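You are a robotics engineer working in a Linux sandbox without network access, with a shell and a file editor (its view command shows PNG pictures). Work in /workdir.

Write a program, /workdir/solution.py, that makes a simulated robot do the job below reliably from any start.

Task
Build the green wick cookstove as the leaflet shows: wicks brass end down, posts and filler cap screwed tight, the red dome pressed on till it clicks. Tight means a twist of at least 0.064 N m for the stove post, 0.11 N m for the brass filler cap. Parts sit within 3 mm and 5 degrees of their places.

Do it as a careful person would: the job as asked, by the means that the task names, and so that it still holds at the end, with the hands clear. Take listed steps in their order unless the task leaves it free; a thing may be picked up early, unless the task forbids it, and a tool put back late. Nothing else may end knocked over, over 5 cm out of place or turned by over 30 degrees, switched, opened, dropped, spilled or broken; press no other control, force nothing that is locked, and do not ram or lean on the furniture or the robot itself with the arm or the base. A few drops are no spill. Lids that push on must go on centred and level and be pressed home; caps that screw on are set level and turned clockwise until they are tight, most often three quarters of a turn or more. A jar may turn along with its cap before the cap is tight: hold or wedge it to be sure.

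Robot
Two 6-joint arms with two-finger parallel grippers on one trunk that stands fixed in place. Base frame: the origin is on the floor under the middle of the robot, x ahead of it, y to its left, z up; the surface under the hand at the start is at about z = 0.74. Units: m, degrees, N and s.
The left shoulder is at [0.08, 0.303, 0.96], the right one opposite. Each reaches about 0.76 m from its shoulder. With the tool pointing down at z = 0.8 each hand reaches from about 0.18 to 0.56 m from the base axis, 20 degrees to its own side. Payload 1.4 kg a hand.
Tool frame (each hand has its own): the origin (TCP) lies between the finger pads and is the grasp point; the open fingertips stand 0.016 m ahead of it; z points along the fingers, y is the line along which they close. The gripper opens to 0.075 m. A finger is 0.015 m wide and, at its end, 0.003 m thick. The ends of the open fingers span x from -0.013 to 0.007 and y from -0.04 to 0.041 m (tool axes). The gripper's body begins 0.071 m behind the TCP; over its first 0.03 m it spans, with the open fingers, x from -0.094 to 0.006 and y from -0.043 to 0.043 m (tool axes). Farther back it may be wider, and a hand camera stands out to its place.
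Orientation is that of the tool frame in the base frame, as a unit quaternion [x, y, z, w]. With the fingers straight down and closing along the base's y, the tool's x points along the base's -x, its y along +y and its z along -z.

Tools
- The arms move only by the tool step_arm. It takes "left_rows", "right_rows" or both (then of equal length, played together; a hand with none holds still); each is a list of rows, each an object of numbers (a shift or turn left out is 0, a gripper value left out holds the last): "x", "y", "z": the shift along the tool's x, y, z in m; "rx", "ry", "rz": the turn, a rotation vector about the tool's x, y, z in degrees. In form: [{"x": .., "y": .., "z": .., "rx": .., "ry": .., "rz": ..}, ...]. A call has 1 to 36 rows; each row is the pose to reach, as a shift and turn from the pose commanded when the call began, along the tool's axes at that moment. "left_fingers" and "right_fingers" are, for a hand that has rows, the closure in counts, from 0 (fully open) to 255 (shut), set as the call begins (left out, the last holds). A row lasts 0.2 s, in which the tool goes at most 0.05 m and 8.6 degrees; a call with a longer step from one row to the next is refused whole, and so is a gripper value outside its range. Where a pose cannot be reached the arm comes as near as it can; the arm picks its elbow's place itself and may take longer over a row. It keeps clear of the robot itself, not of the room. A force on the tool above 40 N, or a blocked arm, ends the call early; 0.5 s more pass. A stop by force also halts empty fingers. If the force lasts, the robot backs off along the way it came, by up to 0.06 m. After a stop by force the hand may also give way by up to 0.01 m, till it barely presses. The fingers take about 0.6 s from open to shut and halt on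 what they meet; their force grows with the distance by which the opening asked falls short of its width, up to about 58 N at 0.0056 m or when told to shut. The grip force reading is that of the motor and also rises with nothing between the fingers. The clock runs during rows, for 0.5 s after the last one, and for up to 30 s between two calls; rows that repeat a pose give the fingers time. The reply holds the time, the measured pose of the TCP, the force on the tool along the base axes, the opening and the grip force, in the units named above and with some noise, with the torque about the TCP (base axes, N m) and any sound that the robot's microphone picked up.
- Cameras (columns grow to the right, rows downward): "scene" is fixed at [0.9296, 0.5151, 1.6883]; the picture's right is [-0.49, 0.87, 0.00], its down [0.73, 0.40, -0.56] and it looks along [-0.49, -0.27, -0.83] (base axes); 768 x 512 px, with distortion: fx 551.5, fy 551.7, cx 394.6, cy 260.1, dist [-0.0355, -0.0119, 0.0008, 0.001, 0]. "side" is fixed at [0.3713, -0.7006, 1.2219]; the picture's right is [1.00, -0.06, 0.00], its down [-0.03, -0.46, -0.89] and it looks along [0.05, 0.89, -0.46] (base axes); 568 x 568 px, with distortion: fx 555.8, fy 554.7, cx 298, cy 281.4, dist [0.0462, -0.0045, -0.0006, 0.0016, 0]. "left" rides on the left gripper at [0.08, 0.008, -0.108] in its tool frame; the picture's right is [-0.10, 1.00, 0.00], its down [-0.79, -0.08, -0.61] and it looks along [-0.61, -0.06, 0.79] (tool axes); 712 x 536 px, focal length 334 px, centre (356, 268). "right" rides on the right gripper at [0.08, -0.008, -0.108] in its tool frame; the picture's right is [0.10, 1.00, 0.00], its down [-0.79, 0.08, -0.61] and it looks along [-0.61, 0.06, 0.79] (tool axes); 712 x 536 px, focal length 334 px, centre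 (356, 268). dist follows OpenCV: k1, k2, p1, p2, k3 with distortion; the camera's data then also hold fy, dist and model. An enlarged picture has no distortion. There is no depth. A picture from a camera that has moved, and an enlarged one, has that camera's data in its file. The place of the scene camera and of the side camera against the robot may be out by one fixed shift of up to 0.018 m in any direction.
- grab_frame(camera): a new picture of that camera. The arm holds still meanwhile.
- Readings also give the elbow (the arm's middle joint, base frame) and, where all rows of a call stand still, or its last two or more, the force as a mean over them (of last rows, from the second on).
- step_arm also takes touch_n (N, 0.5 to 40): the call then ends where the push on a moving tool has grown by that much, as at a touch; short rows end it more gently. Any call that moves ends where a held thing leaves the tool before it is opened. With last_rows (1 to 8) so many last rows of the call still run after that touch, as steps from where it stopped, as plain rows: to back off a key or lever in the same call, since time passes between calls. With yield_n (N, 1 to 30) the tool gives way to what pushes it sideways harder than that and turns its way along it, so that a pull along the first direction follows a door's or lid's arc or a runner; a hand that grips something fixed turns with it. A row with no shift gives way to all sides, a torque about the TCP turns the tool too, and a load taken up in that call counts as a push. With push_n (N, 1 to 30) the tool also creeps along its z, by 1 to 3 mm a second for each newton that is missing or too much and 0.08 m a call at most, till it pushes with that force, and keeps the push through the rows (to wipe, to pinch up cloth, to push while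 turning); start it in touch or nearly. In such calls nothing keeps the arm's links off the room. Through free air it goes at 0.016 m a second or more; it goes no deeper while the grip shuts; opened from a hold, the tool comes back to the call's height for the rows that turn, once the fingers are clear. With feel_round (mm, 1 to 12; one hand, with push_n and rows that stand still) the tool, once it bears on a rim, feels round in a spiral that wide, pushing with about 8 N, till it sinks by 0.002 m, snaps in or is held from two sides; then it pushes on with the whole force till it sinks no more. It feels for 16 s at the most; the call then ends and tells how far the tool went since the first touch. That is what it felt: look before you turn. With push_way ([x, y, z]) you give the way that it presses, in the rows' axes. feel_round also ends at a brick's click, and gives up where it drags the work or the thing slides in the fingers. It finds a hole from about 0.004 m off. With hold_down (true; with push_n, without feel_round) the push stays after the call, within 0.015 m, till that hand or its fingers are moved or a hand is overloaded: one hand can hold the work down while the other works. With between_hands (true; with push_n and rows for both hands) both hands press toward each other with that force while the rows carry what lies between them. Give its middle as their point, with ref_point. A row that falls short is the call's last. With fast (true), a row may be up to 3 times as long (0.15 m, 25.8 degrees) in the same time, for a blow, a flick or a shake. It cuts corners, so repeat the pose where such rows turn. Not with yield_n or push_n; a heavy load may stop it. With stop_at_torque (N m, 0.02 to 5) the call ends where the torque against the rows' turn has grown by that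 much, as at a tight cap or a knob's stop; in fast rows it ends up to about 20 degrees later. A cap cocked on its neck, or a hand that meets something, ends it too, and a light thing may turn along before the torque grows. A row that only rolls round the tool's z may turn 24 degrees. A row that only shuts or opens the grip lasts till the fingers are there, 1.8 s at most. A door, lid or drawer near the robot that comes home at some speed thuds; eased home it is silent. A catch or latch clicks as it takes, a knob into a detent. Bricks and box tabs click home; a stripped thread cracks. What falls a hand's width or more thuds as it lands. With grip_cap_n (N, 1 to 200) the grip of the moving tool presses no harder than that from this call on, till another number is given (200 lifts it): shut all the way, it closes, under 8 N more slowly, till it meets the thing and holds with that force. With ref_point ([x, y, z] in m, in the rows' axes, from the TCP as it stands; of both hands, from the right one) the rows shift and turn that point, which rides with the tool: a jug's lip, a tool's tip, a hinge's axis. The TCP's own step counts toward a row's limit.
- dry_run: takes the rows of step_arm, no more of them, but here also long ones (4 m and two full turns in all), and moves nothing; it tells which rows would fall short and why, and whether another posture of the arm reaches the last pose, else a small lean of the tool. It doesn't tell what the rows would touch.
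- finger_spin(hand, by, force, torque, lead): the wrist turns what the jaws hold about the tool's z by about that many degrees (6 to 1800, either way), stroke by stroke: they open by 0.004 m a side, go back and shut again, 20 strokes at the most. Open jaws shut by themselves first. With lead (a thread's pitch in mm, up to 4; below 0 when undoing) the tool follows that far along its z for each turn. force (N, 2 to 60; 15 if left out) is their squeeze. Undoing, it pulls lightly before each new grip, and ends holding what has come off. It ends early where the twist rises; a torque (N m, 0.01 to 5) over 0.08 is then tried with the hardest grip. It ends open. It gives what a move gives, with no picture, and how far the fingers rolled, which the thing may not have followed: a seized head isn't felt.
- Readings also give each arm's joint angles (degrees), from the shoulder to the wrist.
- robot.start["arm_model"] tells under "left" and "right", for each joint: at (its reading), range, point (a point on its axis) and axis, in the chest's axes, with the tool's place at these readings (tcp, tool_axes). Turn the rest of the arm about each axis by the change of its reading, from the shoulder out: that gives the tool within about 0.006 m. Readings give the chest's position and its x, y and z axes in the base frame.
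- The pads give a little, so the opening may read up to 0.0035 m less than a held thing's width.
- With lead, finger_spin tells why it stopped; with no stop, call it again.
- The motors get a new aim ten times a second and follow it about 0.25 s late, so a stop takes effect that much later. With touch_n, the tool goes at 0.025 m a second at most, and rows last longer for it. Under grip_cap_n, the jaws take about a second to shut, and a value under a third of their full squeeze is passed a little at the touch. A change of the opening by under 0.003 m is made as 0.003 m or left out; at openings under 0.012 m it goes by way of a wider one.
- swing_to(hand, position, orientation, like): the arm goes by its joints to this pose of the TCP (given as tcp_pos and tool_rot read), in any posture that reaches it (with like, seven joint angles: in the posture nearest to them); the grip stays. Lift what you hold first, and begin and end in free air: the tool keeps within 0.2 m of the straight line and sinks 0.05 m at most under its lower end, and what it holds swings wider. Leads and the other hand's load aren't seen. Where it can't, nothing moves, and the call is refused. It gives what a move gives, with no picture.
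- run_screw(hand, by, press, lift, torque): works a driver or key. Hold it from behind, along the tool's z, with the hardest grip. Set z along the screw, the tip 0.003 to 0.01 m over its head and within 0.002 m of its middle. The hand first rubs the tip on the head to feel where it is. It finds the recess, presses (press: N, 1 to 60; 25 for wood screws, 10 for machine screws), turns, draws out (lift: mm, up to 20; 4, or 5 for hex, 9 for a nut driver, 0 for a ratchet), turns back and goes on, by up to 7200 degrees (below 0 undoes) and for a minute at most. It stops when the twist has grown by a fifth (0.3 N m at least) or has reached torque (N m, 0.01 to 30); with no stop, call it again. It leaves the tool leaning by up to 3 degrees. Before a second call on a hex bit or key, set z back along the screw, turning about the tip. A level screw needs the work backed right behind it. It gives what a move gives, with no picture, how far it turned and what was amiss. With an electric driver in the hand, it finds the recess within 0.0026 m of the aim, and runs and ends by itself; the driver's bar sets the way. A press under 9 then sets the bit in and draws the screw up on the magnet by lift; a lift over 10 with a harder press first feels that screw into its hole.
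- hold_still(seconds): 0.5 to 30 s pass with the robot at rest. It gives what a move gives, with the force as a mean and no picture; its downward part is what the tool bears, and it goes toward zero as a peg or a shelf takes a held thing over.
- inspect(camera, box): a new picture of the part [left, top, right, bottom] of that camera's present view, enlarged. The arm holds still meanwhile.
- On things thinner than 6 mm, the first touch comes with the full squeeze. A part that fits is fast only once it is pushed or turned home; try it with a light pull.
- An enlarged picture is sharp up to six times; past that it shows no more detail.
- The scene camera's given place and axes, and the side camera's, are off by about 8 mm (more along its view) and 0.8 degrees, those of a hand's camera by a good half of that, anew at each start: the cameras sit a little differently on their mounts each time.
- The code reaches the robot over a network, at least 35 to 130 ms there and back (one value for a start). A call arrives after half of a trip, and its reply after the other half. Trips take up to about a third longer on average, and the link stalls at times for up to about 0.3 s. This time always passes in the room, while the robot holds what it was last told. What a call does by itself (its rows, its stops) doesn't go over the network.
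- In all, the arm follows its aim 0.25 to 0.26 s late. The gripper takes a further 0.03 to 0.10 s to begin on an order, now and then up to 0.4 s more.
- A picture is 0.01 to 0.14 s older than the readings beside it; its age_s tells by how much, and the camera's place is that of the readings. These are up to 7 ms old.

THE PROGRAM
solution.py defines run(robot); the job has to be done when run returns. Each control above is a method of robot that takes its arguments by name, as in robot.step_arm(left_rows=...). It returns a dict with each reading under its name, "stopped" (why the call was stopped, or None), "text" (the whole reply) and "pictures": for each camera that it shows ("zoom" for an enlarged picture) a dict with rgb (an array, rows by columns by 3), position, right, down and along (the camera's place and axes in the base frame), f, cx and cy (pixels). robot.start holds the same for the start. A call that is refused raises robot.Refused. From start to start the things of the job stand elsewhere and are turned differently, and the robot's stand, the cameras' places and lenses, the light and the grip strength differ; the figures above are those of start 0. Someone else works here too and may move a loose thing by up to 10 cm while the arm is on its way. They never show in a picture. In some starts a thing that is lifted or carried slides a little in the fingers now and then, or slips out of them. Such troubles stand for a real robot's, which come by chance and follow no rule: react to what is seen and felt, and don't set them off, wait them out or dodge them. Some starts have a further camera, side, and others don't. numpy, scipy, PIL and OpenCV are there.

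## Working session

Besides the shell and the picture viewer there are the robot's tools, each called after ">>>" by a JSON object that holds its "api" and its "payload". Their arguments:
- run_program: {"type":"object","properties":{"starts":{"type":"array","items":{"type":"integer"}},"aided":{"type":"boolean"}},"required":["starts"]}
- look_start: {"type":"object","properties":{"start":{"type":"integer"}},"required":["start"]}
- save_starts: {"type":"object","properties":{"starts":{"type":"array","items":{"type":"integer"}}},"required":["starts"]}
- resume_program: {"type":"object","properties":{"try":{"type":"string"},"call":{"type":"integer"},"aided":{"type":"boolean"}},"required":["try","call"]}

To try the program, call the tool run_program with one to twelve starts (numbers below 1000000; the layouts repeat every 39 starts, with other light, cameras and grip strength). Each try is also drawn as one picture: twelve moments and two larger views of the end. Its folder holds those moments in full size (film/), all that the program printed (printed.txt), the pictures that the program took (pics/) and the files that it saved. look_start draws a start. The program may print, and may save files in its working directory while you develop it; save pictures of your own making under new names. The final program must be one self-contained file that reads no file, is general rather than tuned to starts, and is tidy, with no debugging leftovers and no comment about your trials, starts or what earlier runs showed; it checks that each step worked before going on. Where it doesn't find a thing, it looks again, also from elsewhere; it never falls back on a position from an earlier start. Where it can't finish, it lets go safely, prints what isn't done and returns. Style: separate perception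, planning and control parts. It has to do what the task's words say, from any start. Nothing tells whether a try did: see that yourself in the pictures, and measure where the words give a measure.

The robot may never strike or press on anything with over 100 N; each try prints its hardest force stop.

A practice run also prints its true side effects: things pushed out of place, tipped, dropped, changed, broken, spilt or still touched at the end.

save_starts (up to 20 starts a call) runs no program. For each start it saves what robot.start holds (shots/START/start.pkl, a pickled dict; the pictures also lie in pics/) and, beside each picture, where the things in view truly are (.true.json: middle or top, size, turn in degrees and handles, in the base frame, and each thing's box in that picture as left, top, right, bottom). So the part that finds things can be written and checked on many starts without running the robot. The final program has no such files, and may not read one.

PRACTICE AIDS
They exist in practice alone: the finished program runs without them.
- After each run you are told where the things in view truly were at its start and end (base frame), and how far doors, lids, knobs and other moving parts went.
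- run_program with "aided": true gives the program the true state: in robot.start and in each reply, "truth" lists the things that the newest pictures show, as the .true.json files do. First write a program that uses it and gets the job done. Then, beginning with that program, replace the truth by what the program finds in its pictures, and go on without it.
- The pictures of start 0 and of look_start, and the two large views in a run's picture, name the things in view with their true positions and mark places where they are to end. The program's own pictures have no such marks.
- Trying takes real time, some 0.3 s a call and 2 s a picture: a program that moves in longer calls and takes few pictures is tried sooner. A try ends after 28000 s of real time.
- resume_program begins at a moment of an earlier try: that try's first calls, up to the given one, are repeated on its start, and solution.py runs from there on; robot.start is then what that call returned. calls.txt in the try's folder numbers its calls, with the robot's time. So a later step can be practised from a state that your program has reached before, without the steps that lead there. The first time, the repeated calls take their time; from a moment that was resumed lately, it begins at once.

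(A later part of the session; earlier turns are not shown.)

```bash
cd /workdir && cat src/fitter.py
```

```text
from work import *


class Unseen(Trouble):
    """A thing does not show where it should be."""

    def __init__(self, thing):
        super().__init__(f'the {thing.model.name} is not where it should be')
        self.thing = thing


class Fitter:
    """Picks parts up, brings them to their seats and fastens them."""
    TRIES = 6
    AIMS = [(0, 0)] * 2 + [polar(0.8, way) for way in (0, 120, 240)] + [polar(1.4, way) for way in (60, 180, 300)]

    def __init__(self, cell):
        self.cell, self.eyes, self.belief = cell, cell.eyes, cell.belief

    def holder(self, part):
        return next((arm for arm in self.cell.arms if arm.load is part), None)

    def plan(self, part, seat, origin=None, grip=None):
        """The cost, the arm and the hold that serve best to take a part to the seat, from another seat or from where it stands."""
        origin = origin or Seat(None, part.pose, rise=part.seat.rise / MM if part.seat else 30)
        stations = [(origin.pose, origin.rise), (seat.pose, seat.rise)]
        (cost, poses), arm = min(((self.cell.reach(arm, [part]).carry(grip or GRIPS[part.model], stations), arm) for arm in self.cell.arms),
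                                 key=lambda option: option[0][0])
        return cost, arm, inv(origin.pose) @ poses[0] if cost < np.inf else None

    def close_in(self, arm, part, grip, hold):
        """Brings the open fingers round the part, which is measured on the way."""
        above = 0.025 if part.model is TANK else part.model.height - hold[2, 3] + 0.019
        base, expected = part.parent if isinstance(part.parent, Thing) else part, part.pose
        things = [part] if base is part else [base, part]
        hover = lambda height: arm.mover().column(part.pose @ hold, (part.pose @ hold)[2, 3] + height)
        out, down = np.hypot(*hold[:2, 2]), -hold[2, 2]
        back = np.clip(((hold[2, 3] + above + 0.035) * out - 0.055) / down, 0, 0.1)
        lookouts = [raised((part.pose @ hold), above + 0.035) @ pose(-share * back * np.array([-down, 0, out])) for share in (1, 0.5)]
        self.cell.travel(arm, lookouts + [hover(above + 0.035)], max(grip.opening, 0.05))
        self.eyes.doubt(base)
        fits = self.eyes.look([arm], things, widely=[base])
        seen, spotted = fits[part].good, not fits[base].good and self.cell.spot(part)
        if not (fits[base].good or spotted or seen and fits[base].count < 40):
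            raise Unseen(base)
        if np.linalg.norm((part.pose - expected)[:3, 3]) > 0.015:
            raise Trouble(f'the {part.model.name} has moved')
        aim = hover(above)
        if not fits[base].good or np.linalg.norm((aim - arm.pose)[:2, 3]) > 0.04:
            self.cell.travel(arm, [hover(above + 0.01), hover(above + 0.03)], grip.opening)
        arm.creep(arm.pose, aim, 0.012, opening=grip.opening, rest=1)
        fit = self.eyes.look([arm], [part])[part]
        if not fit.good and (fit.count > 25 if seen else not spotted):
            raise Unseen(base if seen else part)
        target = part.pose @ hold
        for goal in (hover(above - 0.003), blend(hover(above), target, 0.5), target):
            arm.creep(aim, goal, 0.008)
            aim = goal
            if arm.pose[2, 3] > goal[2, 3] + 0.006:
                raise Trouble(f'the fingers do not get round the {part.model.name}')
        arm.settle(target, within=0.8 * MM, tries=4)
        debug('arm', 'at grip', arm, target)

    def seize(self, arm, part, grip, hold):
        self.close_in(arm, part, grip, hold)
        if not arm.shut(grip):
            raise Trouble(f'the fingers missed the {part.model.name}')
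        debug('arm', 'gripped', arm, part.pose @ hold)
        part.seat = part.seat or Seat(None, standing(part.pose))
        self.belief.attach(part, arm.tool)
        arm.load = part

    def pick(self, part, seat):
        """Takes the part out of where it stands, in a way that suits the seat. Returns the arm."""
        cost, arm, hold = self.plan(part, seat)
        if cost == np.inf and part.model is RING:
            cost, arm, hold = self.plan(part, Seat(None, part.pose), grip=PASSING_GRIP)
        if cost == np.inf:
            raise Trouble(f'no arm can take the {part.model.name} to its place')
        debug('PLAN', part.model.name, arm.side, round(cost, 2), round(np.degrees(np.arccos(-hold[2, 2]))), round(bearing((part.pose @ hold)[:3, 1]) - 90))
        self.seize(arm, part, GRIPS[part.model], hold)
        arm.lift(part.seat.rise, 0.008)
        self.eyes.doubt(part)
        self.eyes.look([arm], [part], widely=[part])
        debug('held', offset(inv(hold), part.local) * U)
        return arm

    def hand_over(self, giver, seat):
        """Passes the load to the other hand, in a hold that suits the seat. Returns that arm."""
        part, taker = giver.load, self.cell.partner(giver)
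        meeting = self.cell.reach(giver, [part]).meeting(self.cell.reach(taker, [part]), part, seat)
        if meeting is None:
            raise Trouble(f'the {part.model.name} cannot be passed to the other hand')
        debug('HANDOVER', meeting[0][:3, 3], round(bearing(meeting[0][:3, 0])), round(np.degrees(np.arccos(-meeting[1][2, 2]))))
        self.cell.park(taker)
        self.cell.travel(giver, [meeting[0] @ inv(part.local)])
        self.seize(taker, part, GRIPS[part.model], meeting[1])
        self.withdraw(giver, part)
        self.cell.park(giver)
        self.eyes.doubt(part)
        self.eyes.look([taker], [part], widely=[part])
        return taker

    def tow(self, thing, tow):
        """Pulls a standing thing over the table, lets go of it and finds it anew."""
        arm = next(arm for arm in self.cell.arms if arm.side == tow.side)
        self.cell.park(self.cell.partner(arm))
        self.seize(arm, thing, tow.grip, tow.hold)
        path = [thing.pose @ inv(tow.poses[0]) @ t @ tow.hold for t in tow.poses]
        drag = unit(path[-1][:3, 3] - arm.pose[:3, 3]) * (3.5 if thing.model is TANK else 1.0)
        try:
            arm.follow([arm.loaded(t, t[:3, 3], drag) for t in path], pace=0.01, swing=4)
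            debug('arm', 'towed', arm, path[-1])
            arm.go(arm.pose, rest=1)
        finally:
            self.belief.reset(thing, standing(thing.pose), None, STANDING)
            arm.open(tow.grip.opening)
        arm.lift(0.05)
        self.cell.find_again(thing)
        debug('TOWED', offset(tow.poses[-1], thing.pose) * U, thing.pose[:2, 3], round(bearing(thing.pose[:3, 0])))

    def over(self, arm, seat, turn, height):
        """The tool's pose that has its load that high over the seat."""
        return raised(turned(seat.pose, turn) @ inv(arm.load.local), height)

    def sight(self, arm, part, seat, near, carried=None):
        """Measures the part, what its seat is on and the parts next to it. Returns those that should show and do not."""
        mouth = apply(seat.pose, seat.depth * UP)
        beside = {SPREADER: INNER, RING: POST}.get(part.model)
        base = [] if seat.parent is None else [seat.parent]
        things = base + [part] + [o for o in self.cell.things(beside) if o.parent is seat.parent]
        points = np.concatenate([outline(part), cube(mouth, 0.04)] + [outline(o) for o in base if not near])
        fits = self.eyes.look(self.cell.onlookers(arm, mouth + 0.02 * UP), things, points, [part] + base, carried)
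        seat_shows = near or any(fits[thing].good for thing in things if thing is not part)
        return base * (not seat_shows) + [part] * (not fits[part].good)

    def survey_seat(self, arm, seat):
        """Measures the load and the seat afresh."""
        expected = seat.pose
        self.eyes.doubt(arm.load, seat.parent, arm.tool)
        unseen = self.sight(arm, arm.load, seat, near=False, carried=arm.load)
        if unseen:
            raise Unseen(unseen[0])
        if np.linalg.norm((seat.pose - expected)[:3, 3]) > 0.015:
            raise Trouble(f'the {seat.parent.model.name} has moved')

    def delivery(self, arm, seat):
        """The tool's best pose for having its load in the seat, or None."""
        part = arm.load
        cost, t = self.cell.reach(arm, [part]).at(seat.pose, inv(part.local), GRIPS[part.model], seat.rise)
        return t if cost < np.inf else None

    def line_up(self, arm, seat):
        """Brings the load high over the seat. Returns its turn against the seat."""
        t = self.delivery(arm, seat)
        if t is None:
            raise Trouble(f'the {arm.load.model.name} cannot be put down as it is held')
        turn = seat.turn(t @ arm.load.local)
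        self.cell.travel(arm, [arm.mover().column(t, t[2, 3] + max(seat.rise, 0.06) + 0.001)])
        self.survey_seat(arm, seat)
        return turn

    def lower(self, arm, seat, turn, drop, wiggle=0.0):
        """Lowers the load by drop and steers it toward the seat's axis, twisting it to and fro by wiggle."""
        height = seat.miss(arm.load.pose)[1]
        turns = [turn + wiggle, turn - wiggle, turn] if wiggle else [turn]
        arm.descend(drop, *(self.over(arm, seat, t, height) for t in turns), pace=0.004 if height < seat.depth + 0.008 else 0.012)
        debug('rel', 'drop %.1f' % (drop * 1e3), arm, seat)

    def approach(self, arm, seat, turn, usual):
        """Brings the load down to just over the seat's mouth. Returns the upward force that the arm reads when it meets nothing,
        or None if it met something on the way. That force is expected to stay under the usual one."""
        near, forces = seat.depth + 0.007, []
        for height in np.r_[np.arange(near + 0.014, seat.miss(arm.load.pose)[1] - 0.004, 0.03)[::-1], near + 0.005, near]:
            self.lower(arm, seat, turn, max(MM, seat.miss(arm.load.pose)[1] - height))
            forces.append(arm.force[2])
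            if forces[-1] > min(forces[0], usual) + 4:
                return None
        self.eyes.doubt(arm.load, share=1 / 3)
        if arm.load in self.sight(arm, arm.load, seat, near=True):
            raise Unseen(arm.load)
        return max(forces[-2:])

    def sink(self, arm, seat, turn, free):
        """Feels the load into the seat, in small steps at its mouth. Tells whether it seems to have come to rest there."""
        part, stalls, waits = arm.load, 0, 0
        for _ in range(30):
            aside, height, _ = seat.miss(part.pose)
            push = arm.force[2] - free
            if height < seat.rest + (2.2 if push > 2.5 else -2.0) * MM:
                return True
            if push > 2.5:
                stalls += 1
                if stalls > (5 if height < seat.depth - 2.5 * MM else 2):
                    break
                if stalls % 3 == 1:
                    self.eyes.doubt(part, arm.tool, share=0.4)
                    self.sight(arm, part, seat, near=True)
                    if seat.miss(part.pose)[1] < seat.rest + 2.2 * MM:
                        return True
                self.lower(arm, seat, turn, (0.4 if push < 4.5 else 0) * MM, min(12.0, np.degrees(2 * MM / part.model.radius)))
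            elif height < seat.depth - 2.5 * MM:
                self.lower(arm, seat, turn, np.clip(height - seat.rest + MM, 1.5 * MM, 0.016))
            else:
                astray = aside > seat.play + 0.6 * MM and 0 < height - seat.depth < 3 * MM and waits < 2
                waits += astray
                self.lower(arm, seat, turn, (0.5 if astray else 2.4) * MM)
        return part.model in THREADS and seat.miss(part.pose)[1] < seat.depth - 2.5 * MM

    def on_thread(self, arm, seat):
        """Whether a new look shows the load on its thread, where it stands safely without the hand."""
        self.eyes.doubt(arm.load, seat.parent, arm.tool, share=0.5)
        unseen = self.sight(arm, arm.load, seat, near=False)
        debug('rel', 'on thread?', arm, seat)
        return not unseen and seat.takes(arm.load)

    def insert(self, arm, seat, turn):
        """Brings the load from over the seat to rest in it. If it is caught at the mouth, comes down anew, a little aside."""
        part = arm.load
        for tries, aim in enumerate(map(seat.shifted, self.AIMS)):
            free = self.approach(arm, aim, turn, 1.5 + tries)
            if free is not None and self.sink(arm, aim, turn, free) and (part.model not in THREADS or self.on_thread(arm, seat)):
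                return
            debug('HOP', part.model.name, free)
            if part.model in THREADS and free is not None:
                self.lower(arm, seat, turn + 30, 0)
            arm.lift(max(0.02, seat.depth + 0.032 - seat.miss(part.pose)[1]), 0.005)
            self.survey_seat(arm, seat)
        raise Trouble(f'the {part.model.name} does not go into its place')

    def press(self, arm, seat, turn):
        """Pushes the load straight down, ever harder, till it clicks."""
        t, foot, clicked = self.over(arm, seat, turn, 0), seat.pose[:3, 3], False
        for force in (9, 15, 21, 27, 33):
            if not clicked:
                arm.follow([arm.loaded(t, foot, -force * UP)], pace=0.004, rest=2)
                debug('rel', 'f%d' % force, arm, seat)
                clicked = any(sound in arm.text for sound in ('snap', 'click'))
        arm.go(t, pace=0.006)
        if not clicked:
            raise Trouble(f'the {arm.load.model.name} does not click')

    def withdraw(self, arm, part):
        """Opens the fingers and takes them off the part."""
        arm.open(GRIPS[part.model].opening)
        height = part.pose[2, 3] + part.model.height + 0.035
        arm.lift(height - arm.pose[2, 3], 0.012)
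        poses = arm.mover().way_out(self.cell.room(arm=arm), arm.pose, height)
        if len(poses) > 1:
            arm.go(*poses, pace=0.008)

    def check(self, arm, part, seat):
        """Makes sure that the part, which the hand has left, stands in the seat."""
        self.eyes.doubt(seat.parent, share=0.5)
        if part in self.sight(arm, part, seat, near=True) and not self.cell.spot(part):
            raise Unseen(part)
        debug('SEATED', part.model.name, True, np.array(seat.miss(part.pose)) * [1e3, 1e3, 1])
        if not seat.takes(part):
            raise Trouble(f'the {part.model.name} does not sit right')

    def expect(self, part, seat, turn, height, doubt=1.0):
        """Takes the part to stand in the seat, at that turn and height."""
        play = seat.play / MM
        self.belief.reset(part, raised(turned(seat.local, turn), height), seat.parent, doubt ** 2 * spread([play, play, 1], [1, 1, 1]))
        part.seat = seat

    def place(self, arm, seat):
        """Puts the load into the seat and lets go of it."""
        part = arm.load
        turn = self.line_up(arm, seat)
        self.insert(arm, seat, turn)
        snaps = part.model is DOME and seat.parent is self.cell.tank
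        if snaps:
            self.press(arm, seat, turn)
        self.expect(part, seat, seat.turn(part.pose), 0 if snaps else seat.rest)
        self.withdraw(arm, part)
        self.check(arm, part, seat)

    def locate(self, thing, seats):
        """Finds a thing that is not where it was taken to be: in one of those seats, or else on the table."""
        last = thing.pose
        for seat in seats:
            if np.linalg.norm((seat.pose - last)[:2, 3]) < 0.04:
                self.expect(thing, seat, seat.turn(last), seat.rest, 2.0)
                if self.cell.spot(thing):
                    return
        self.belief.reset(thing, standing(last), None, STANDING)
        self.cell.find_again(thing)

    def recover(self, part, trouble, seats):
        """Brings the hands and the belief into a state from which the part can be tried again."""
        debug('TROUBLE', trouble)
        lost = trouble.thing if isinstance(trouble, Unseen) else None
        for arm in self.cell.nearest_first(part.pose[:3, 3]):
            if arm.load is part and not (arm.holds() and (lost is not part or arm.grip.thickness > 0.004 or self.cell.spot(part))):
                arm.load, lost = None, part
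                self.belief.attach(part, None)
            if arm.load is None and arm.grip is not None:
                arm.open(arm.grip.opening)
            if arm.watching is None:
                arm.lift(0.05)
        if lost is part and not self.holder(part):
            self.locate(part, [seat for seat in dict.fromkeys([part.seat, *seats]) if seat and seat.parent])
        elif lost not in (None, part):
            self.cell.find_again(lost)

    def persist(self, part, action, seats=()):
        """Does something with the part, which is meant for those seats, and tries again after a trouble."""
        for left in reversed(range(self.TRIES)):
            try:
                return action()
            except Trouble as trouble:
                self.recover(part, trouble, seats)
                if not left:
                    raise

    def bring(self, part, seat):
        """Sees to it that the part stands in the seat. If the hold on it turns out not to serve, the part is taken anew."""
        arm = self.holder(part)
        if arm is None and part.seat is seat and seat.takes(part):
            return
        arm = arm or self.pick(part, seat)
        if self.delivery(arm, seat) is None:
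            if part.model is RING:
                arm = self.hand_over(arm, seat)
            else:
                self.place(arm, part.seat)
                arm = self.pick(part, seat)
        self.place(arm, seat)

    def move(self, part, seat):
        self.persist(part, lambda: self.bring(part, seat), [seat])

    def stroke(self, arm, part, at, start, end, harder):
        """Takes a new grip and turns the part clockwise. Returns the turn that it got to and the twist that it felt there."""
        arm.settle(at(start), within=MM, tries=2)
        if not arm.shut(GRIPS[part.model], harder):
            raise Trouble(f'the fingers missed the {part.model.name}')
        arc = lambda a, b: [arm.loaded(at(turn), part.pose[:3, 3], -1.5 * UP) for turn in np.linspace(a, b, int(abs(a - b) / 10) + 2)]
        arm.follow(arc(start, end), stop_at_torque=THREADS[part.model][0] + 0.04)
        now = start + np.degrees(rotvec(arm.pose[:3, :3] @ at(start)[:3, :3].T)[2])
        debug('arm', 'turned %.0f' % (start - now), arm, at(now))
        twists = [] if arm.stopped else [arm.torque[2]]
        while now > end + 4 and len(twists) < 3:
            arm.follow(arc(now, now - 6)[1:], swing=3.5)
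            now, twists = now - 6, twists + [arm.torque[2]]
        debug('twists', np.array(twists))
        return now, np.mean(twists or 0)

    def tighten(self, part, seat):
        """Screws a part that rests on its thread down till it is home and two strokes running find it tight."""
        grip, (tight, usual) = GRIPS[part.model], THREADS[part.model]
        halfway = lambda turn: raised(turned(seat.pose, turn), seat.rest / 2)
        (cost, hold, start, end), arm = min(((self.cell.reach(arm, [part]).twist(halfway(0), grip), arm) for arm in self.cell.arms),
                                         key=lambda option: option[0][0])
        debug('TWIST', part.model.name, arm.side, round(np.degrees(np.arccos(-hold[2, 2]))), round(hold[2, 3], 3), round(start - end), 'risky' * int(cost - 1.5 * np.degrees(np.arccos(-hold[2, 2])) + start - end > 30))
        if start - end < 25:
            raise Trouble(f'no arm can turn the {part.model.name}')
        now, total, running = (start + end) / 2, 0, 0
        at = lambda turn: halfway(turn) @ hold
        self.cell.park(self.cell.partner(arm))
        self.close_in(arm, part, grip, inv(part.pose) @ at(now))
        while running < 2:
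            if total > 2 * usual:
                raise Trouble(f'the {part.model.name} does not get tight')
            begin = min(start, now + 50) if running else start
            arm.go(*map(at, np.linspace(now, begin, 12)))
            now, twist = self.stroke(arm, part, at, begin, max(end, begin - 50) if running else end, max(1, total / usual - 0.2))
            arm.open(grip.opening)
            self.eyes.doubt(seat.parent, share=0.25)
            self.belief.loosen(part, spread([0, 0, 0.5], 0))
            tank = self.eyes.look([arm], [seat.parent, part], widely=[seat.parent])[seat.parent]
            if not tank.good and tank.count > 40:
                raise Unseen(seat.parent)
            total, running = total + max(begin - now, 30), running + 1 if twist > tight + 0.025 else 0
            debug('screwed', round(total), np.array(seat.miss(part.pose)) * [1e3, 1e3, 1])
        arm.go(*map(at, np.linspace(now, (start + end) / 2, 8)))
        self.withdraw(arm, part)
        self.check(arm, part, seat)
        if seat.miss(part.pose)[1] > 2.2 * MM:
            raise Trouble(f'the {part.model.name} is tight but not home')

    def fit(self, part, seat):
        """Puts the part in its seat for good."""
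        def attempt():
            self.bring(part, seat)
            if part.model in THREADS:
                self.tighten(part, seat)

        self.persist(part, attempt, [seat])
```

```bash
cd /workdir && cat src/head.py src/belief.py src/eyes.py src/work.py
```

```text
"""Builds the wick cookstove as its leaflet shows, with two arms and their hand cameras.

The file has four parts:
  geometry    poses, the arm's kinematics and the shapes of all things
  perception  fits those shapes to the edges in the pictures and keeps a Kalman filter over things, arms and cameras
  planning    chooses grips, routes and places, and where to tow the tank so that the arms reach all of it
  control     moves the arms, fits one part after another and checks each of them

Lengths are in metres and angles in degrees, unless a comment says mm.
"""
from vision import *
from scipy.linalg import block_diag


class Frame:
    """A pose that rides on a parent frame, or stands in the base frame."""

    def __init__(self, local, parent=None):
        self.local, self.parent, self.slot = local, parent, None

    @property
    def pose(self):
        return self.local if self.parent is None else self.parent.pose @ self.local

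    def twists(self, size):
        """How the frame moves in the base frame with each of the unknowns."""
        twists = np.zeros((6, size)) if self.parent is None else self.parent.twists(size)
        twists[:, self.slot] += carry(self.pose)
        return twists

    def correct(self, step):
        self.local = nudge(self.local, step)


class Thing(Frame):
    def __init__(self, model, local, parent=None):
        super().__init__(local, parent)
        self.model, self.seat = model, None

    def rides_on(self, other):
        return self is other or isinstance(self.parent, Thing) and self.parent.rides_on(other)


class Tool:
    """An arm's tool frame. The joints read wrong by a lasting error and by one that changes as they turn (degrees), and by
    as much as shifts the tool a fixed way (m). That shift about makes up for the lasting error in the arm's rest posture."""
    LASTING = np.array([0.6, 0.6, 0.6, 2.5, 2.5, 2.5])
    PASSING = np.array([0.1, 0.17, 0.2, 0.3, 0.22, 0.22])
    MEMORY = np.array([0.5, 25.0, 30.0, 30.0, 10.0, 10.0])
    REST = np.array([0.0, 10.0, 100.0, 70.0, 0.0, 0.0])

    def __init__(self, kin, q):
        self.kin, self.q, self.slot = kin, q, None
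        self.lasting, self.passing, self.shift = np.zeros(6), np.zeros(6), np.zeros(3)
        self.pose = self.at(q)

    def covariance(self):
        """What is known of the errors beforehand."""
        causes = np.diag(np.r_[self.LASTING, self.PASSING, [2.5 * MM] * 3])
        causes[12:, :6] = -self.kin.rates(self.REST)[:, :3].T * np.radians(self.LASTING)
        return causes @ causes.T

    def drift(self, q):
        return self.kin.shifting(q) @ self.shift

    def joints(self, q):
        """The true joint angles at these readings."""
        return q + self.lasting + self.passing + self.drift(q)

    def at(self, q):
        return self.kin.forward(self.joints(q))

    def reading(self, t):
        """The joints' readings when the tool truly is at t, or as near to it as they can come."""
        goal, tried = pose(-self.shift) @ t, []
        for _ in range(4):
            q, slack = self.kin.inverse(goal)
            q -= self.lasting + self.passing
            miss = offset(self.at(q), t)
            tried.append((np.linalg.norm(miss[:3]) if slack > 0.002 else np.inf, q))
            goal = nudge(goal, miss)
        return min(tried, key=lambda option: option[0])[1]

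    def twists(self, size):
        points, axes, _ = self.kin.frames(self.joints(self.q))
        joints = np.radians(np.c_[np.cross(points, axes), axes].T)
        twists = np.zeros((6, size))
        twists[:, self.slot] = np.c_[joints, joints, joints @ self.kin.shifting(self.q)]
        return twists

    def correct(self, step):
        self.lasting, self.passing, self.shift = self.lasting + step[:6], self.passing + step[6:12], self.shift + step[12:]
        self.pose = self.at(self.q)


class Belief:
    """A Kalman filter over the arms' errors, the cameras' mounts and the poses of all things, standing or held."""

    def __init__(self):
        self.frames, self.covariance = [], np.zeros((0, 0))

    def enrol(self, frame, covariance):
        size = len(self.covariance)
        frame.slot = slice(size, size + len(covariance))
        self.frames.append(frame)
        self.covariance = block_diag(self.covariance, covariance)
        return frame

    def rates(self, frame, against):
        """How the frame's pose against another frame (None: the base) changes with the unknowns, in its own axes."""
        size = len(self.covariance)
        return carry(inv(frame.pose)) @ (frame.twists(size) - (0 if against is None else against.twists(size)))

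    def relative(self, frame, against):
        """The frame's pose in the axes of another, and its covariance."""
        rates = self.rates(frame, against)
        return inv(against.pose) @ frame.pose, rates @ self.covariance @ rates.T

    def sight(self, camera, frame, fit, floor):
        """Takes in a picture's fit, trusting it no further than the covariance floor."""
        temper = np.linalg.inv(np.eye(6) + fit.information @ floor)
        information, pull = temper @ fit.information, temper @ fit.pull
        total = np.zeros(len(self.covariance))
        for _ in range(3):
            rates = self.rates(frame, camera)
            miss = offset(fit.pose, inv(camera.pose) @ frame.pose) - rates @ total
            gain = self.covariance @ rates.T @ np.linalg.inv(np.eye(6) + information @ rates @ self.covariance @ rates.T)
            step = gain @ (pull - information @ miss) - total
            total += step
            for f in self.frames:
                f.correct(step[f.slot])
        self.covariance -= gain @ information @ rates @ self.covariance
        self.covariance = (self.covariance + self.covariance.T) / 2

    def moved(self, tool, q):
        """The arm's joints have turned to these readings."""
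        kept = np.exp(-np.abs(q - tool.q) / tool.MEMORY)
        slot = slice(tool.slot.start + 6, tool.slot.start + 12)
        self.covariance[slot] *= kept[:, None]
        self.covariance[:, slot] *= kept
        self.covariance[slot, slot] += np.diag(tool.PASSING ** 2 * (1 - kept ** 2))
        tool.q, tool.passing = q, tool.passing * kept
        tool.pose = tool.at(q)

    def loosen(self, frame, covariance):
        """The frame may have moved by that much."""
        self.covariance[frame.slot, frame.slot] += covariance

    def attach(self, frame, parent):
        """The frame stays where it is and rides on that parent from now on."""
        rates = self.rates(frame, parent)
        self.covariance[frame.slot] = rates @ self.covariance
        self.covariance[:, frame.slot] = self.covariance @ rates.T
        frame.local, frame.parent = frame.pose if parent is None else inv(parent.pose) @ frame.pose, parent

    def reset(self, frame, local, parent, covariance):
        """Forgets all that was known of the frame."""
        self.covariance[frame.slot] = 0
        self.covariance[:, frame.slot] = 0
        self.loosen(frame, covariance)
        frame.local, frame.parent = local, parent
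from arm import *

ROAM = (np.array([0.15, -0.6]), np.array([0.92, 0.88]))
STANDING = spread([6, 6, 0.5], [0.1, 0.1, 3])
HELD = spread([1.0, 1.5, 1.0], [1.5, 2.5, 1.5])


def leeway(frame):
    """How much a thing may have moved without notice: on the table, in the fingers or in its seat. Or an arm, as it pressed."""
    if isinstance(frame, Tool):
        return np.diag(np.r_[np.zeros(6), frame.PASSING ** 2, np.zeros(3)])
    if frame.parent is None:
        return spread([2, 2, 0.02], [0.01, 0.01, 1.2])
    if isinstance(frame.parent, Tool):
        about = carry(inv(frame.local))
        return about @ HELD @ about.T
    return spread(1, [1, 1, 0.6])


def cube(middle, half):
    return middle + half * np.r_[np.eye(3), -np.eye(3)]


def fit_floor(t, model):
    """The error that stays in any fit: a little every way, and more along the line of sight."""
    ray = inv(t)[:3, 3]
    return spread(0.05, 0.04) + block_diag(np.outer(ray, ray) * (0.06 * MM / max(model.radius, model.height / 2)) ** 2, np.zeros((3, 3)))


class Eyes:
    """Takes pictures with the hand cameras, finds things in them and keeps the belief up to date."""

    def __init__(self, robot, belief, arms):
        self.robot, self.belief, self.arms, self.things = robot, belief, arms, []
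        self.lenses = {arm: Picture(robot.start['pictures'][arm.side]) for arm in arms}

    def add(self, model, local, covariance, parent=None):
        thing = self.belief.enrol(Thing(model, local, parent), covariance)
        self.things.append(thing)
        return thing

    def doubt(self, *frames, share=1.0):
        """Allows for that share of the leeway of these things or tools."""
        for frame in filter(None, frames):
            self.belief.loosen(frame, share ** 2 * leeway(frame))

    def view(self, arm, points=None):
        """A picture from the hand camera, enlarged round those points if they are given."""
        box, lens = None, self.lenses[arm]
        if points is not None:
            pixels = np.clip(lens.pixels(apply(inv(arm.camera.pose), points)), 0, lens.size)
            low, high = pixels.min(axis=0) - 10, pixels.max(axis=0) + 10
            half = lens.size / 2 * max(1 / 5, *((high - low) / lens.size))
            if half[0] < 0.4 * lens.size[0]:
                middle = np.clip((low + high) / 2, half, lens.size - half)
                box = np.r_[middle - half, middle + half]
        picture = arm.picture(box)
        back = inv(arm.camera.pose)
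        return View(picture, arm.camera.pose, [(hand_solids(round(a.width / MM)), back @ a.pose) for a in self.arms
                                               if a is arm or apply(back @ a.pose, (0, 0, -0.05))[2] > 0.12], arm.camera)

    def screens(self, view, model, t, apart=()):
        """The bodies that may hide a thing at pose t, in the camera's axes."""
        back = inv(view.camera)
        spot = lambda m, p: (apply(back @ p, m.middle), np.hypot(m.radius, m.height / 2))
        middle, size = spot(model, t)

        def in_line(other):
            at, reach = spot(other.model, other.pose)
            share = np.clip(at @ middle / (middle @ middle), 0, 1)
            return np.linalg.norm(at - share * middle) < reach + share * size

        return view.screens + [(o.model.solids, back @ o.pose) for o in self.things if o not in apart and in_line(o)]

    def fit(self, view, thing, more=0.0, drop=0.0):
        """Fits the thing to a picture, with more doubt than the belief has, or that much lower than it is believed to be."""
        covariance, t = self.belief.relative(thing, view.frame)[1] + more + spread(0.3, 0.1), raised(thing.pose, -drop)
        return match(view.picture, thing.model.solids, inv(view.camera) @ t, covariance, self.screens(view, thing.model, t, [thing]))

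    def follow_slide(self, views, thing):
        """Allows for a held thing having slid down in the fingers, if its ends show better there."""
        trials = {drop: [self.fit(view, thing, drop=drop) for view in views] for drop in np.arange(0, 0.03, 0.007)}
        gain = lambda drop: np.nansum([fit.ends - first.ends for fit, first in zip(trials[drop], trials[0]) if fit.good and first.count > 20])
        drop = max(trials, key=gain)
        if gain(drop) > 0.3:
            debug('SLID', thing.model.name, np.array([gain(drop) for drop in trials]))
            thing.correct(offset(thing.pose, raised(thing.pose, -drop)))
            self.belief.loosen(thing, spread([0, 0, 5], 0))

    def observe(self, views, thing, widely=False):
        """Measures the thing in pictures just taken, if need be farther round its place. Returns the best fit."""
        fits = [self.fit(view, thing) for view in views]
        best = max(fits, key=lambda fit: fit.score)
        if widely and best.score < 0.7:
            wide, view = max(((self.fit(view, thing, 16 * leeway(thing)), view) for view in views), key=lambda pair: pair[0].score)
            if wide.score > max(GOOD_FIT, best.score) + 0.1:
                debug('WIDE', thing.model.name, round(best.score, 2))
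                debug('observe', thing, view, wide)
                self.doubt(thing, share=4)
                self.belief.sight(view.frame, thing, wide, fit_floor(wide.pose, thing.model))
                best, views = wide, [other for other in views if other is not view]
                fits = [self.fit(other, thing) for other in views]
        for view, fit in zip(views, fits):
            debug('observe', thing, view, fit)
            if fit.good:
                self.belief.sight(view.frame, thing, fit, fit_floor(fit.pose, thing.model))
        return best

    def look(self, arms, things, points=None, widely=(), carried=None):
        """Measures the things with each arm's camera, enlarging those points or else the things. Returns their best fits."""
        points = np.concatenate([outline(thing) for thing in things]) if points is None else points
        views, fits = [self.view(arm, points) for arm in arms], {}
        for thing in things:
            if thing is carried:
                self.follow_slide(views, thing)
            fits[thing] = self.observe(views, thing, thing in widely)
        return fits

    def observe_fingers(self, view, arm):
        """Measures where the camera sits on the hand from the outline of the wide open fingers."""
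        t, covariance = self.belief.relative(arm.tool, arm.camera)
        fit = match(view.picture, finger_outlines(arm.OPEN), t, covariance + spread(0.5, 0.2))
        debug('fingers', None, view, fit)
        if fit.score > 0.7:
            self.belief.sight(arm.camera, arm.tool, fit, spread(0.4, 0.5))
        return fit.score > 0.7

    def appraise(self, view, model, t, covariance, apart=()):
        """The score and the base frame pose of the best fit near t, with the thing's turn worked out. If the thing is known
        already, apart lists it and the parts that ride on it."""
        riders = [solid.shifted(o.local[:3, 3] / MM) for o in apart[1:] for solid in o.model.solids] if apart else stock_solids(model)
        body, details = (model.body, model.details + riders) if model.details else (model.body + riders, [])
        if apart and t[:3, 0] @ apart[0].pose[:3, 0] < 0:
            t = turned(t, 180)
        others = self.screens(view, model, t, apart)
        fit = match(view.picture, body, inv(view.camera) @ t, covariance, others)
        if details and fit.score > 0.3:
            turns = best_turns(view.picture, details, fit.pose, range(0, 360 if model is TANK else 120, 3), others + [(body, fit.pose)])
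            fit = max((match(view.picture, body + details, turned(fit.pose, turn), spread(2, [0.5, 0.5, 2]), others) for turn in turns[:2]),
                      key=lambda f: f.score)
        return fit.score * min(1.0, fit.count / 14), view.camera @ fit.pose

    def search(self, views, model, low=ROAM[0], high=ROAM[1], apart=(), covariance=spread([5, 5, 3], [0.5, 0.5, 3])):
        """Where on the table the pictures show such a thing, or None. Places that other things take are passed over."""
        taken = Room(bulks_at(o.model, o.pose) for o in self.things if o not in apart)
        core = skin(model) * [0.7, 0.7, 1, 1]
        offers = sorted(((likeness, t, view) for view in views for likeness, t in propose(view, MARKS[model], low, high)
                         if likeness > 0.15 and taken.clearance(carry_balls(t, core), table=False) > 0), key=lambda offer: -offer[0])
        rated = [(score * likeness ** 0.5, score, t) for likeness, start, view in offers[:5] for score, t in [self.appraise(view, model, start, covariance, apart)]]
        debug('search', model, offers[:5], rated)
        merit, score, t = max(rated, key=lambda r: r[0], default=(0, 0, None))
        return standing(t) if score > GOOD_FIT and merit > 0.3 else None
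from eyes import *


class Cell:
    """The robot at its table: moves the arms clear of all that is known, and looks for things."""
    LOOSE = (SHIELD, RING, WICK_BLOCK, POST_BLOCK, OUTER, INNER, SPREADER, DOME, CAP)
    LOOKOUTS = [np.array([x, y, TABLE]) for x in (0.38, 0.64) for y in (-0.35, -0.05, 0.25, 0.55)]

    def __init__(self, robot):
        self.robot, self.belief = robot, Belief()
        self.arms = [Arm(robot, side, self.belief) for side in ('left', 'right')]
        self.eyes = Eyes(robot, self.belief, self.arms)
        self.tank, self.surveyed = None, False

    def partner(self, arm):
        return self.arms[arm is self.arms[0]]

    def nearest_first(self, point):
        """The arms, the empty one first, or else the one nearer to the point."""
        return sorted(self.arms, key=lambda arm: (arm.load is not None, np.linalg.norm(point - arm.kin.base)))

    def things(self, model):
        return [thing for thing in self.eyes.things if thing.model is model]

    def room(self, apart=(), arm=None):
        """All but those things. For an arm, also the other arm, and not what it holds itself."""
        many = [TRUNK] + [bulks_at(o.model, o.pose) for o in self.eyes.things if o not in apart and not (arm and o is arm.load)]
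        if not self.surveyed:
            many.append([bulk(0, 0, 1e3 * TABLE + 170, (550, 150), half=(350, 800))])
        if arm is not None:
            other = self.partner(arm)
            many.append(arm_bulks(other.kin, other.pose, other.width))
        return Room(many)

    def mover(self, arm, width=None):
        return arm.mover(width, None if arm.load is None else carry_balls(arm.load.local, skin(arm.load.model)))

    def reach(self, arm, apart):
        return Reach(arm.tool, self.room(apart))

    def visit(self, arm, goals, opening=None, wander=False):
        """Takes the hand to the first of the goals that there is a way to. Tells whether there was one."""
        mover, room = self.mover(arm, max(arm.width, opening or 0)), self.room(arm=arm)
        for poses in filter(None, (mover.route(room, arm.pose, goal, wander) for goal in goals)):
            arm.watching = None
            if arm.go(*poses, pace=0.02 if wander else 0.046, opening=opening):
                arm.command = blend(arm.command, arm.read, 0.2)
                return True
            debug('arm', 'STOPPED', arm, poses[-1])
            if arm.stopped:
                raise Trouble(f'the {arm.side} arm met something')
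        return False

    def travel(self, arm, goals, opening=None):
        """Takes the hand to one of the goals, if need be after parking the other arm."""
        if not (self.visit(arm, goals, opening) or self.park(self.partner(arm)) and self.visit(arm, goals, opening)
                or self.visit(arm, goals, opening, wander=True)):
            debug('travel', arm, goals[-1], None, self)
            raise Trouble(f'there is no way for the {arm.side} arm')

    def park(self, arm):
        goals = [pose([0.27, 0.56 * arm.kin.sign, z], tool_axes(45 * arm.kin.sign, 30)) for z in (1.06, 1.1)]
        return np.linalg.norm((arm.pose - goals[0])[:3, 3]) < 0.05 or self.visit(arm, goals) or self.visit(arm, goals[:1], wander=True)

    def face(self, arm, point, distance, **wish):
        """Takes the hand to where its camera shows the point."""
        return self.visit(arm, itertools.islice(self.mover(arm).vantages(self.room(arm=arm), point, distance, **wish), 6))

    def onlookers(self, arm, point):
        """The arm and, if it can be brought to watch the point from the side, its partner."""
        partner = self.partner(arm)
        if partner.watching is None or np.linalg.norm(partner.watching - point) > 0.08:
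            partner.watching = point if self.face(partner, point, 0.32, lean=35) else None
        return [arm] if partner.watching is None else [arm, partner]

    def overview(self, arm, stands):
        """Pictures of the table from high up, each with the joint angles it was taken at."""
        shots = []
        for x, y, z, heading, lean in stands:
            goal = pose([x, y * arm.kin.sign, z], tool_axes(heading * arm.kin.sign, lean))
            if self.visit(arm, [goal]) or self.park(self.partner(arm)) and self.visit(arm, [goal]):
                shots.append((self.eyes.view(arm), arm, arm.tool.q))
        return shots

    def learn_arm(self, arm):
        """Looks at the tank from several sides, which tells the errors of the arm's joints."""
        tank, seen, fingers = self.tank, 0, False
        for distance, lean, veer in ((0.26, 20, 0), (0.22, 15, 60), (0.30, 45, 15), (0.22, 15, -60), (0.34, 5, 0), (0.26, 35, -30), (0.26, 35, 30)):
            if seen < 4 and self.face(arm, apply(tank.pose, TANK.middle), distance, lean=lean, veer=veer):
                view = self.eyes.view(arm)
                fingers = fingers or self.eyes.observe_fingers(view, arm)
                if seen == 0 and arm is self.arms[0]:
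                    score, t = self.eyes.appraise(view, TANK, tank.pose, spread(20, 2.5), [tank])
                    tank.correct(np.radians([0, 0, 0, 0, 0, wrap(bearing(t[:3, 0]) - bearing(tank.pose[:3, 0]))]))
                seen += self.eyes.observe([view], tank).good
        if seen < 3:
            raise Trouble('the tank does not show clearly')

    def enrol(self, model, place):
        """Takes note of a thing on the table and of the parts that stand in it."""
        thing = self.eyes.add(model, place, STANDING)
        part, holes = STOCK.get(model, (None, ()))
        for at in holes:
            seat = Seat(thing, pose(np.r_[at, HOLE_FLOOR] * MM), depth=28, rise=52, play=0.4)
            self.eyes.add(part, seat.local, spread([0.4, 0.4, 0.2], [0.6, 0.6, 0.1]), thing).seat = seat

    def survey(self):
        """Finds the tank, learns both arms on it and then finds all the parts."""
        left, right = self.arms
        shots = self.overview(right, [(0.32, 0.14, 1.02, -10, 7), (0.38, 0.22, 1.08, -10, 26)])
        self.park(right)
        shots += self.overview(left, [(0.32, 0.48, 1.02, 10, 7), (0.40, 0.42, 1.08, 5, 26), (0.34, 0.16, 1.02, -10, 9)])
        place = self.eyes.search([view for view, _, _ in shots], TANK, covariance=spread(15, 2.5))
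        if place is None:
            place = self.hunt(TANK, self.LOOKOUTS, covariance=spread(15, 2.5))
        self.tank = self.eyes.add(TANK, place, spread([25, 25, 0.5], [0.1, 0.1, 5]))
        self.learn_arm(left)
        self.park(left)
        self.learn_arm(right)
        for view, arm, q in shots:
            view.camera = arm.tool.at(q) @ arm.camera.local
        for model in self.LOOSE:
            place = self.eyes.search([view for view, _, _ in shots], model)
            if place is not None:
                self.enrol(model, place)
        for model in self.LOOSE:
            if not self.things(model):
                self.enrol(model, self.hunt(model, self.LOOKOUTS))
        self.surveyed = True

    def hunt(self, model, spots, **options):
        """Looks at one spot of the table after another till it finds such a thing. Returns its pose."""
        for spot in spots if model in MARKS else ():
            for arm in self.nearest_first(spot):
                if self.face(arm, spot, 0.38, lean=20) or self.park(self.partner(arm)) and self.face(arm, spot, 0.38, lean=20):
                    place = self.eyes.search([self.eyes.view(arm)], model, spot[:2] - 0.22, spot[:2] + 0.22, **options)
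                    if place is not None:
                        return place
        raise Trouble(f'the {model.name} is not to be seen')

    def spot(self, thing):
        """Looks from one side after another till a thing, and what it stands on, show where they should be. Tells whether they did."""
        things, middle, looks = [o for o in (thing.parent, thing) if isinstance(o, Thing)], apply(thing.pose, thing.model.middle), 0
        for (lean, veer), arm in itertools.product(((25, 0), (45, 40), (45, -40)), self.nearest_first(middle)):
            if looks < 3 and arm.load is None and self.face(arm, middle, 0.26, lean=lean, veer=veer):
                self.eyes.doubt(*things, share=0.7)
                looks += 1
                if all(fit.good for fit in self.eyes.look([arm], things, widely=things).values()):
                    return True
        return False

    def find_again(self, thing):
        """Looks for a thing that is not where it was: round that place first, then all over the table."""
        last = np.r_[thing.pose[:2, 3], TABLE]
        place = self.hunt(thing.model, [last] + sorted(self.LOOKOUTS, key=lambda spot: np.linalg.norm(spot - last)),
                          apart=[o for o in self.eyes.things if o.rides_on(thing)])
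        debug('FOUND AGAIN', thing.model.name, place[:2, 3] * 1e3, last[:2] * 1e3)
        self.belief.reset(thing, place, None, STANDING)
        thing.seat = None
```

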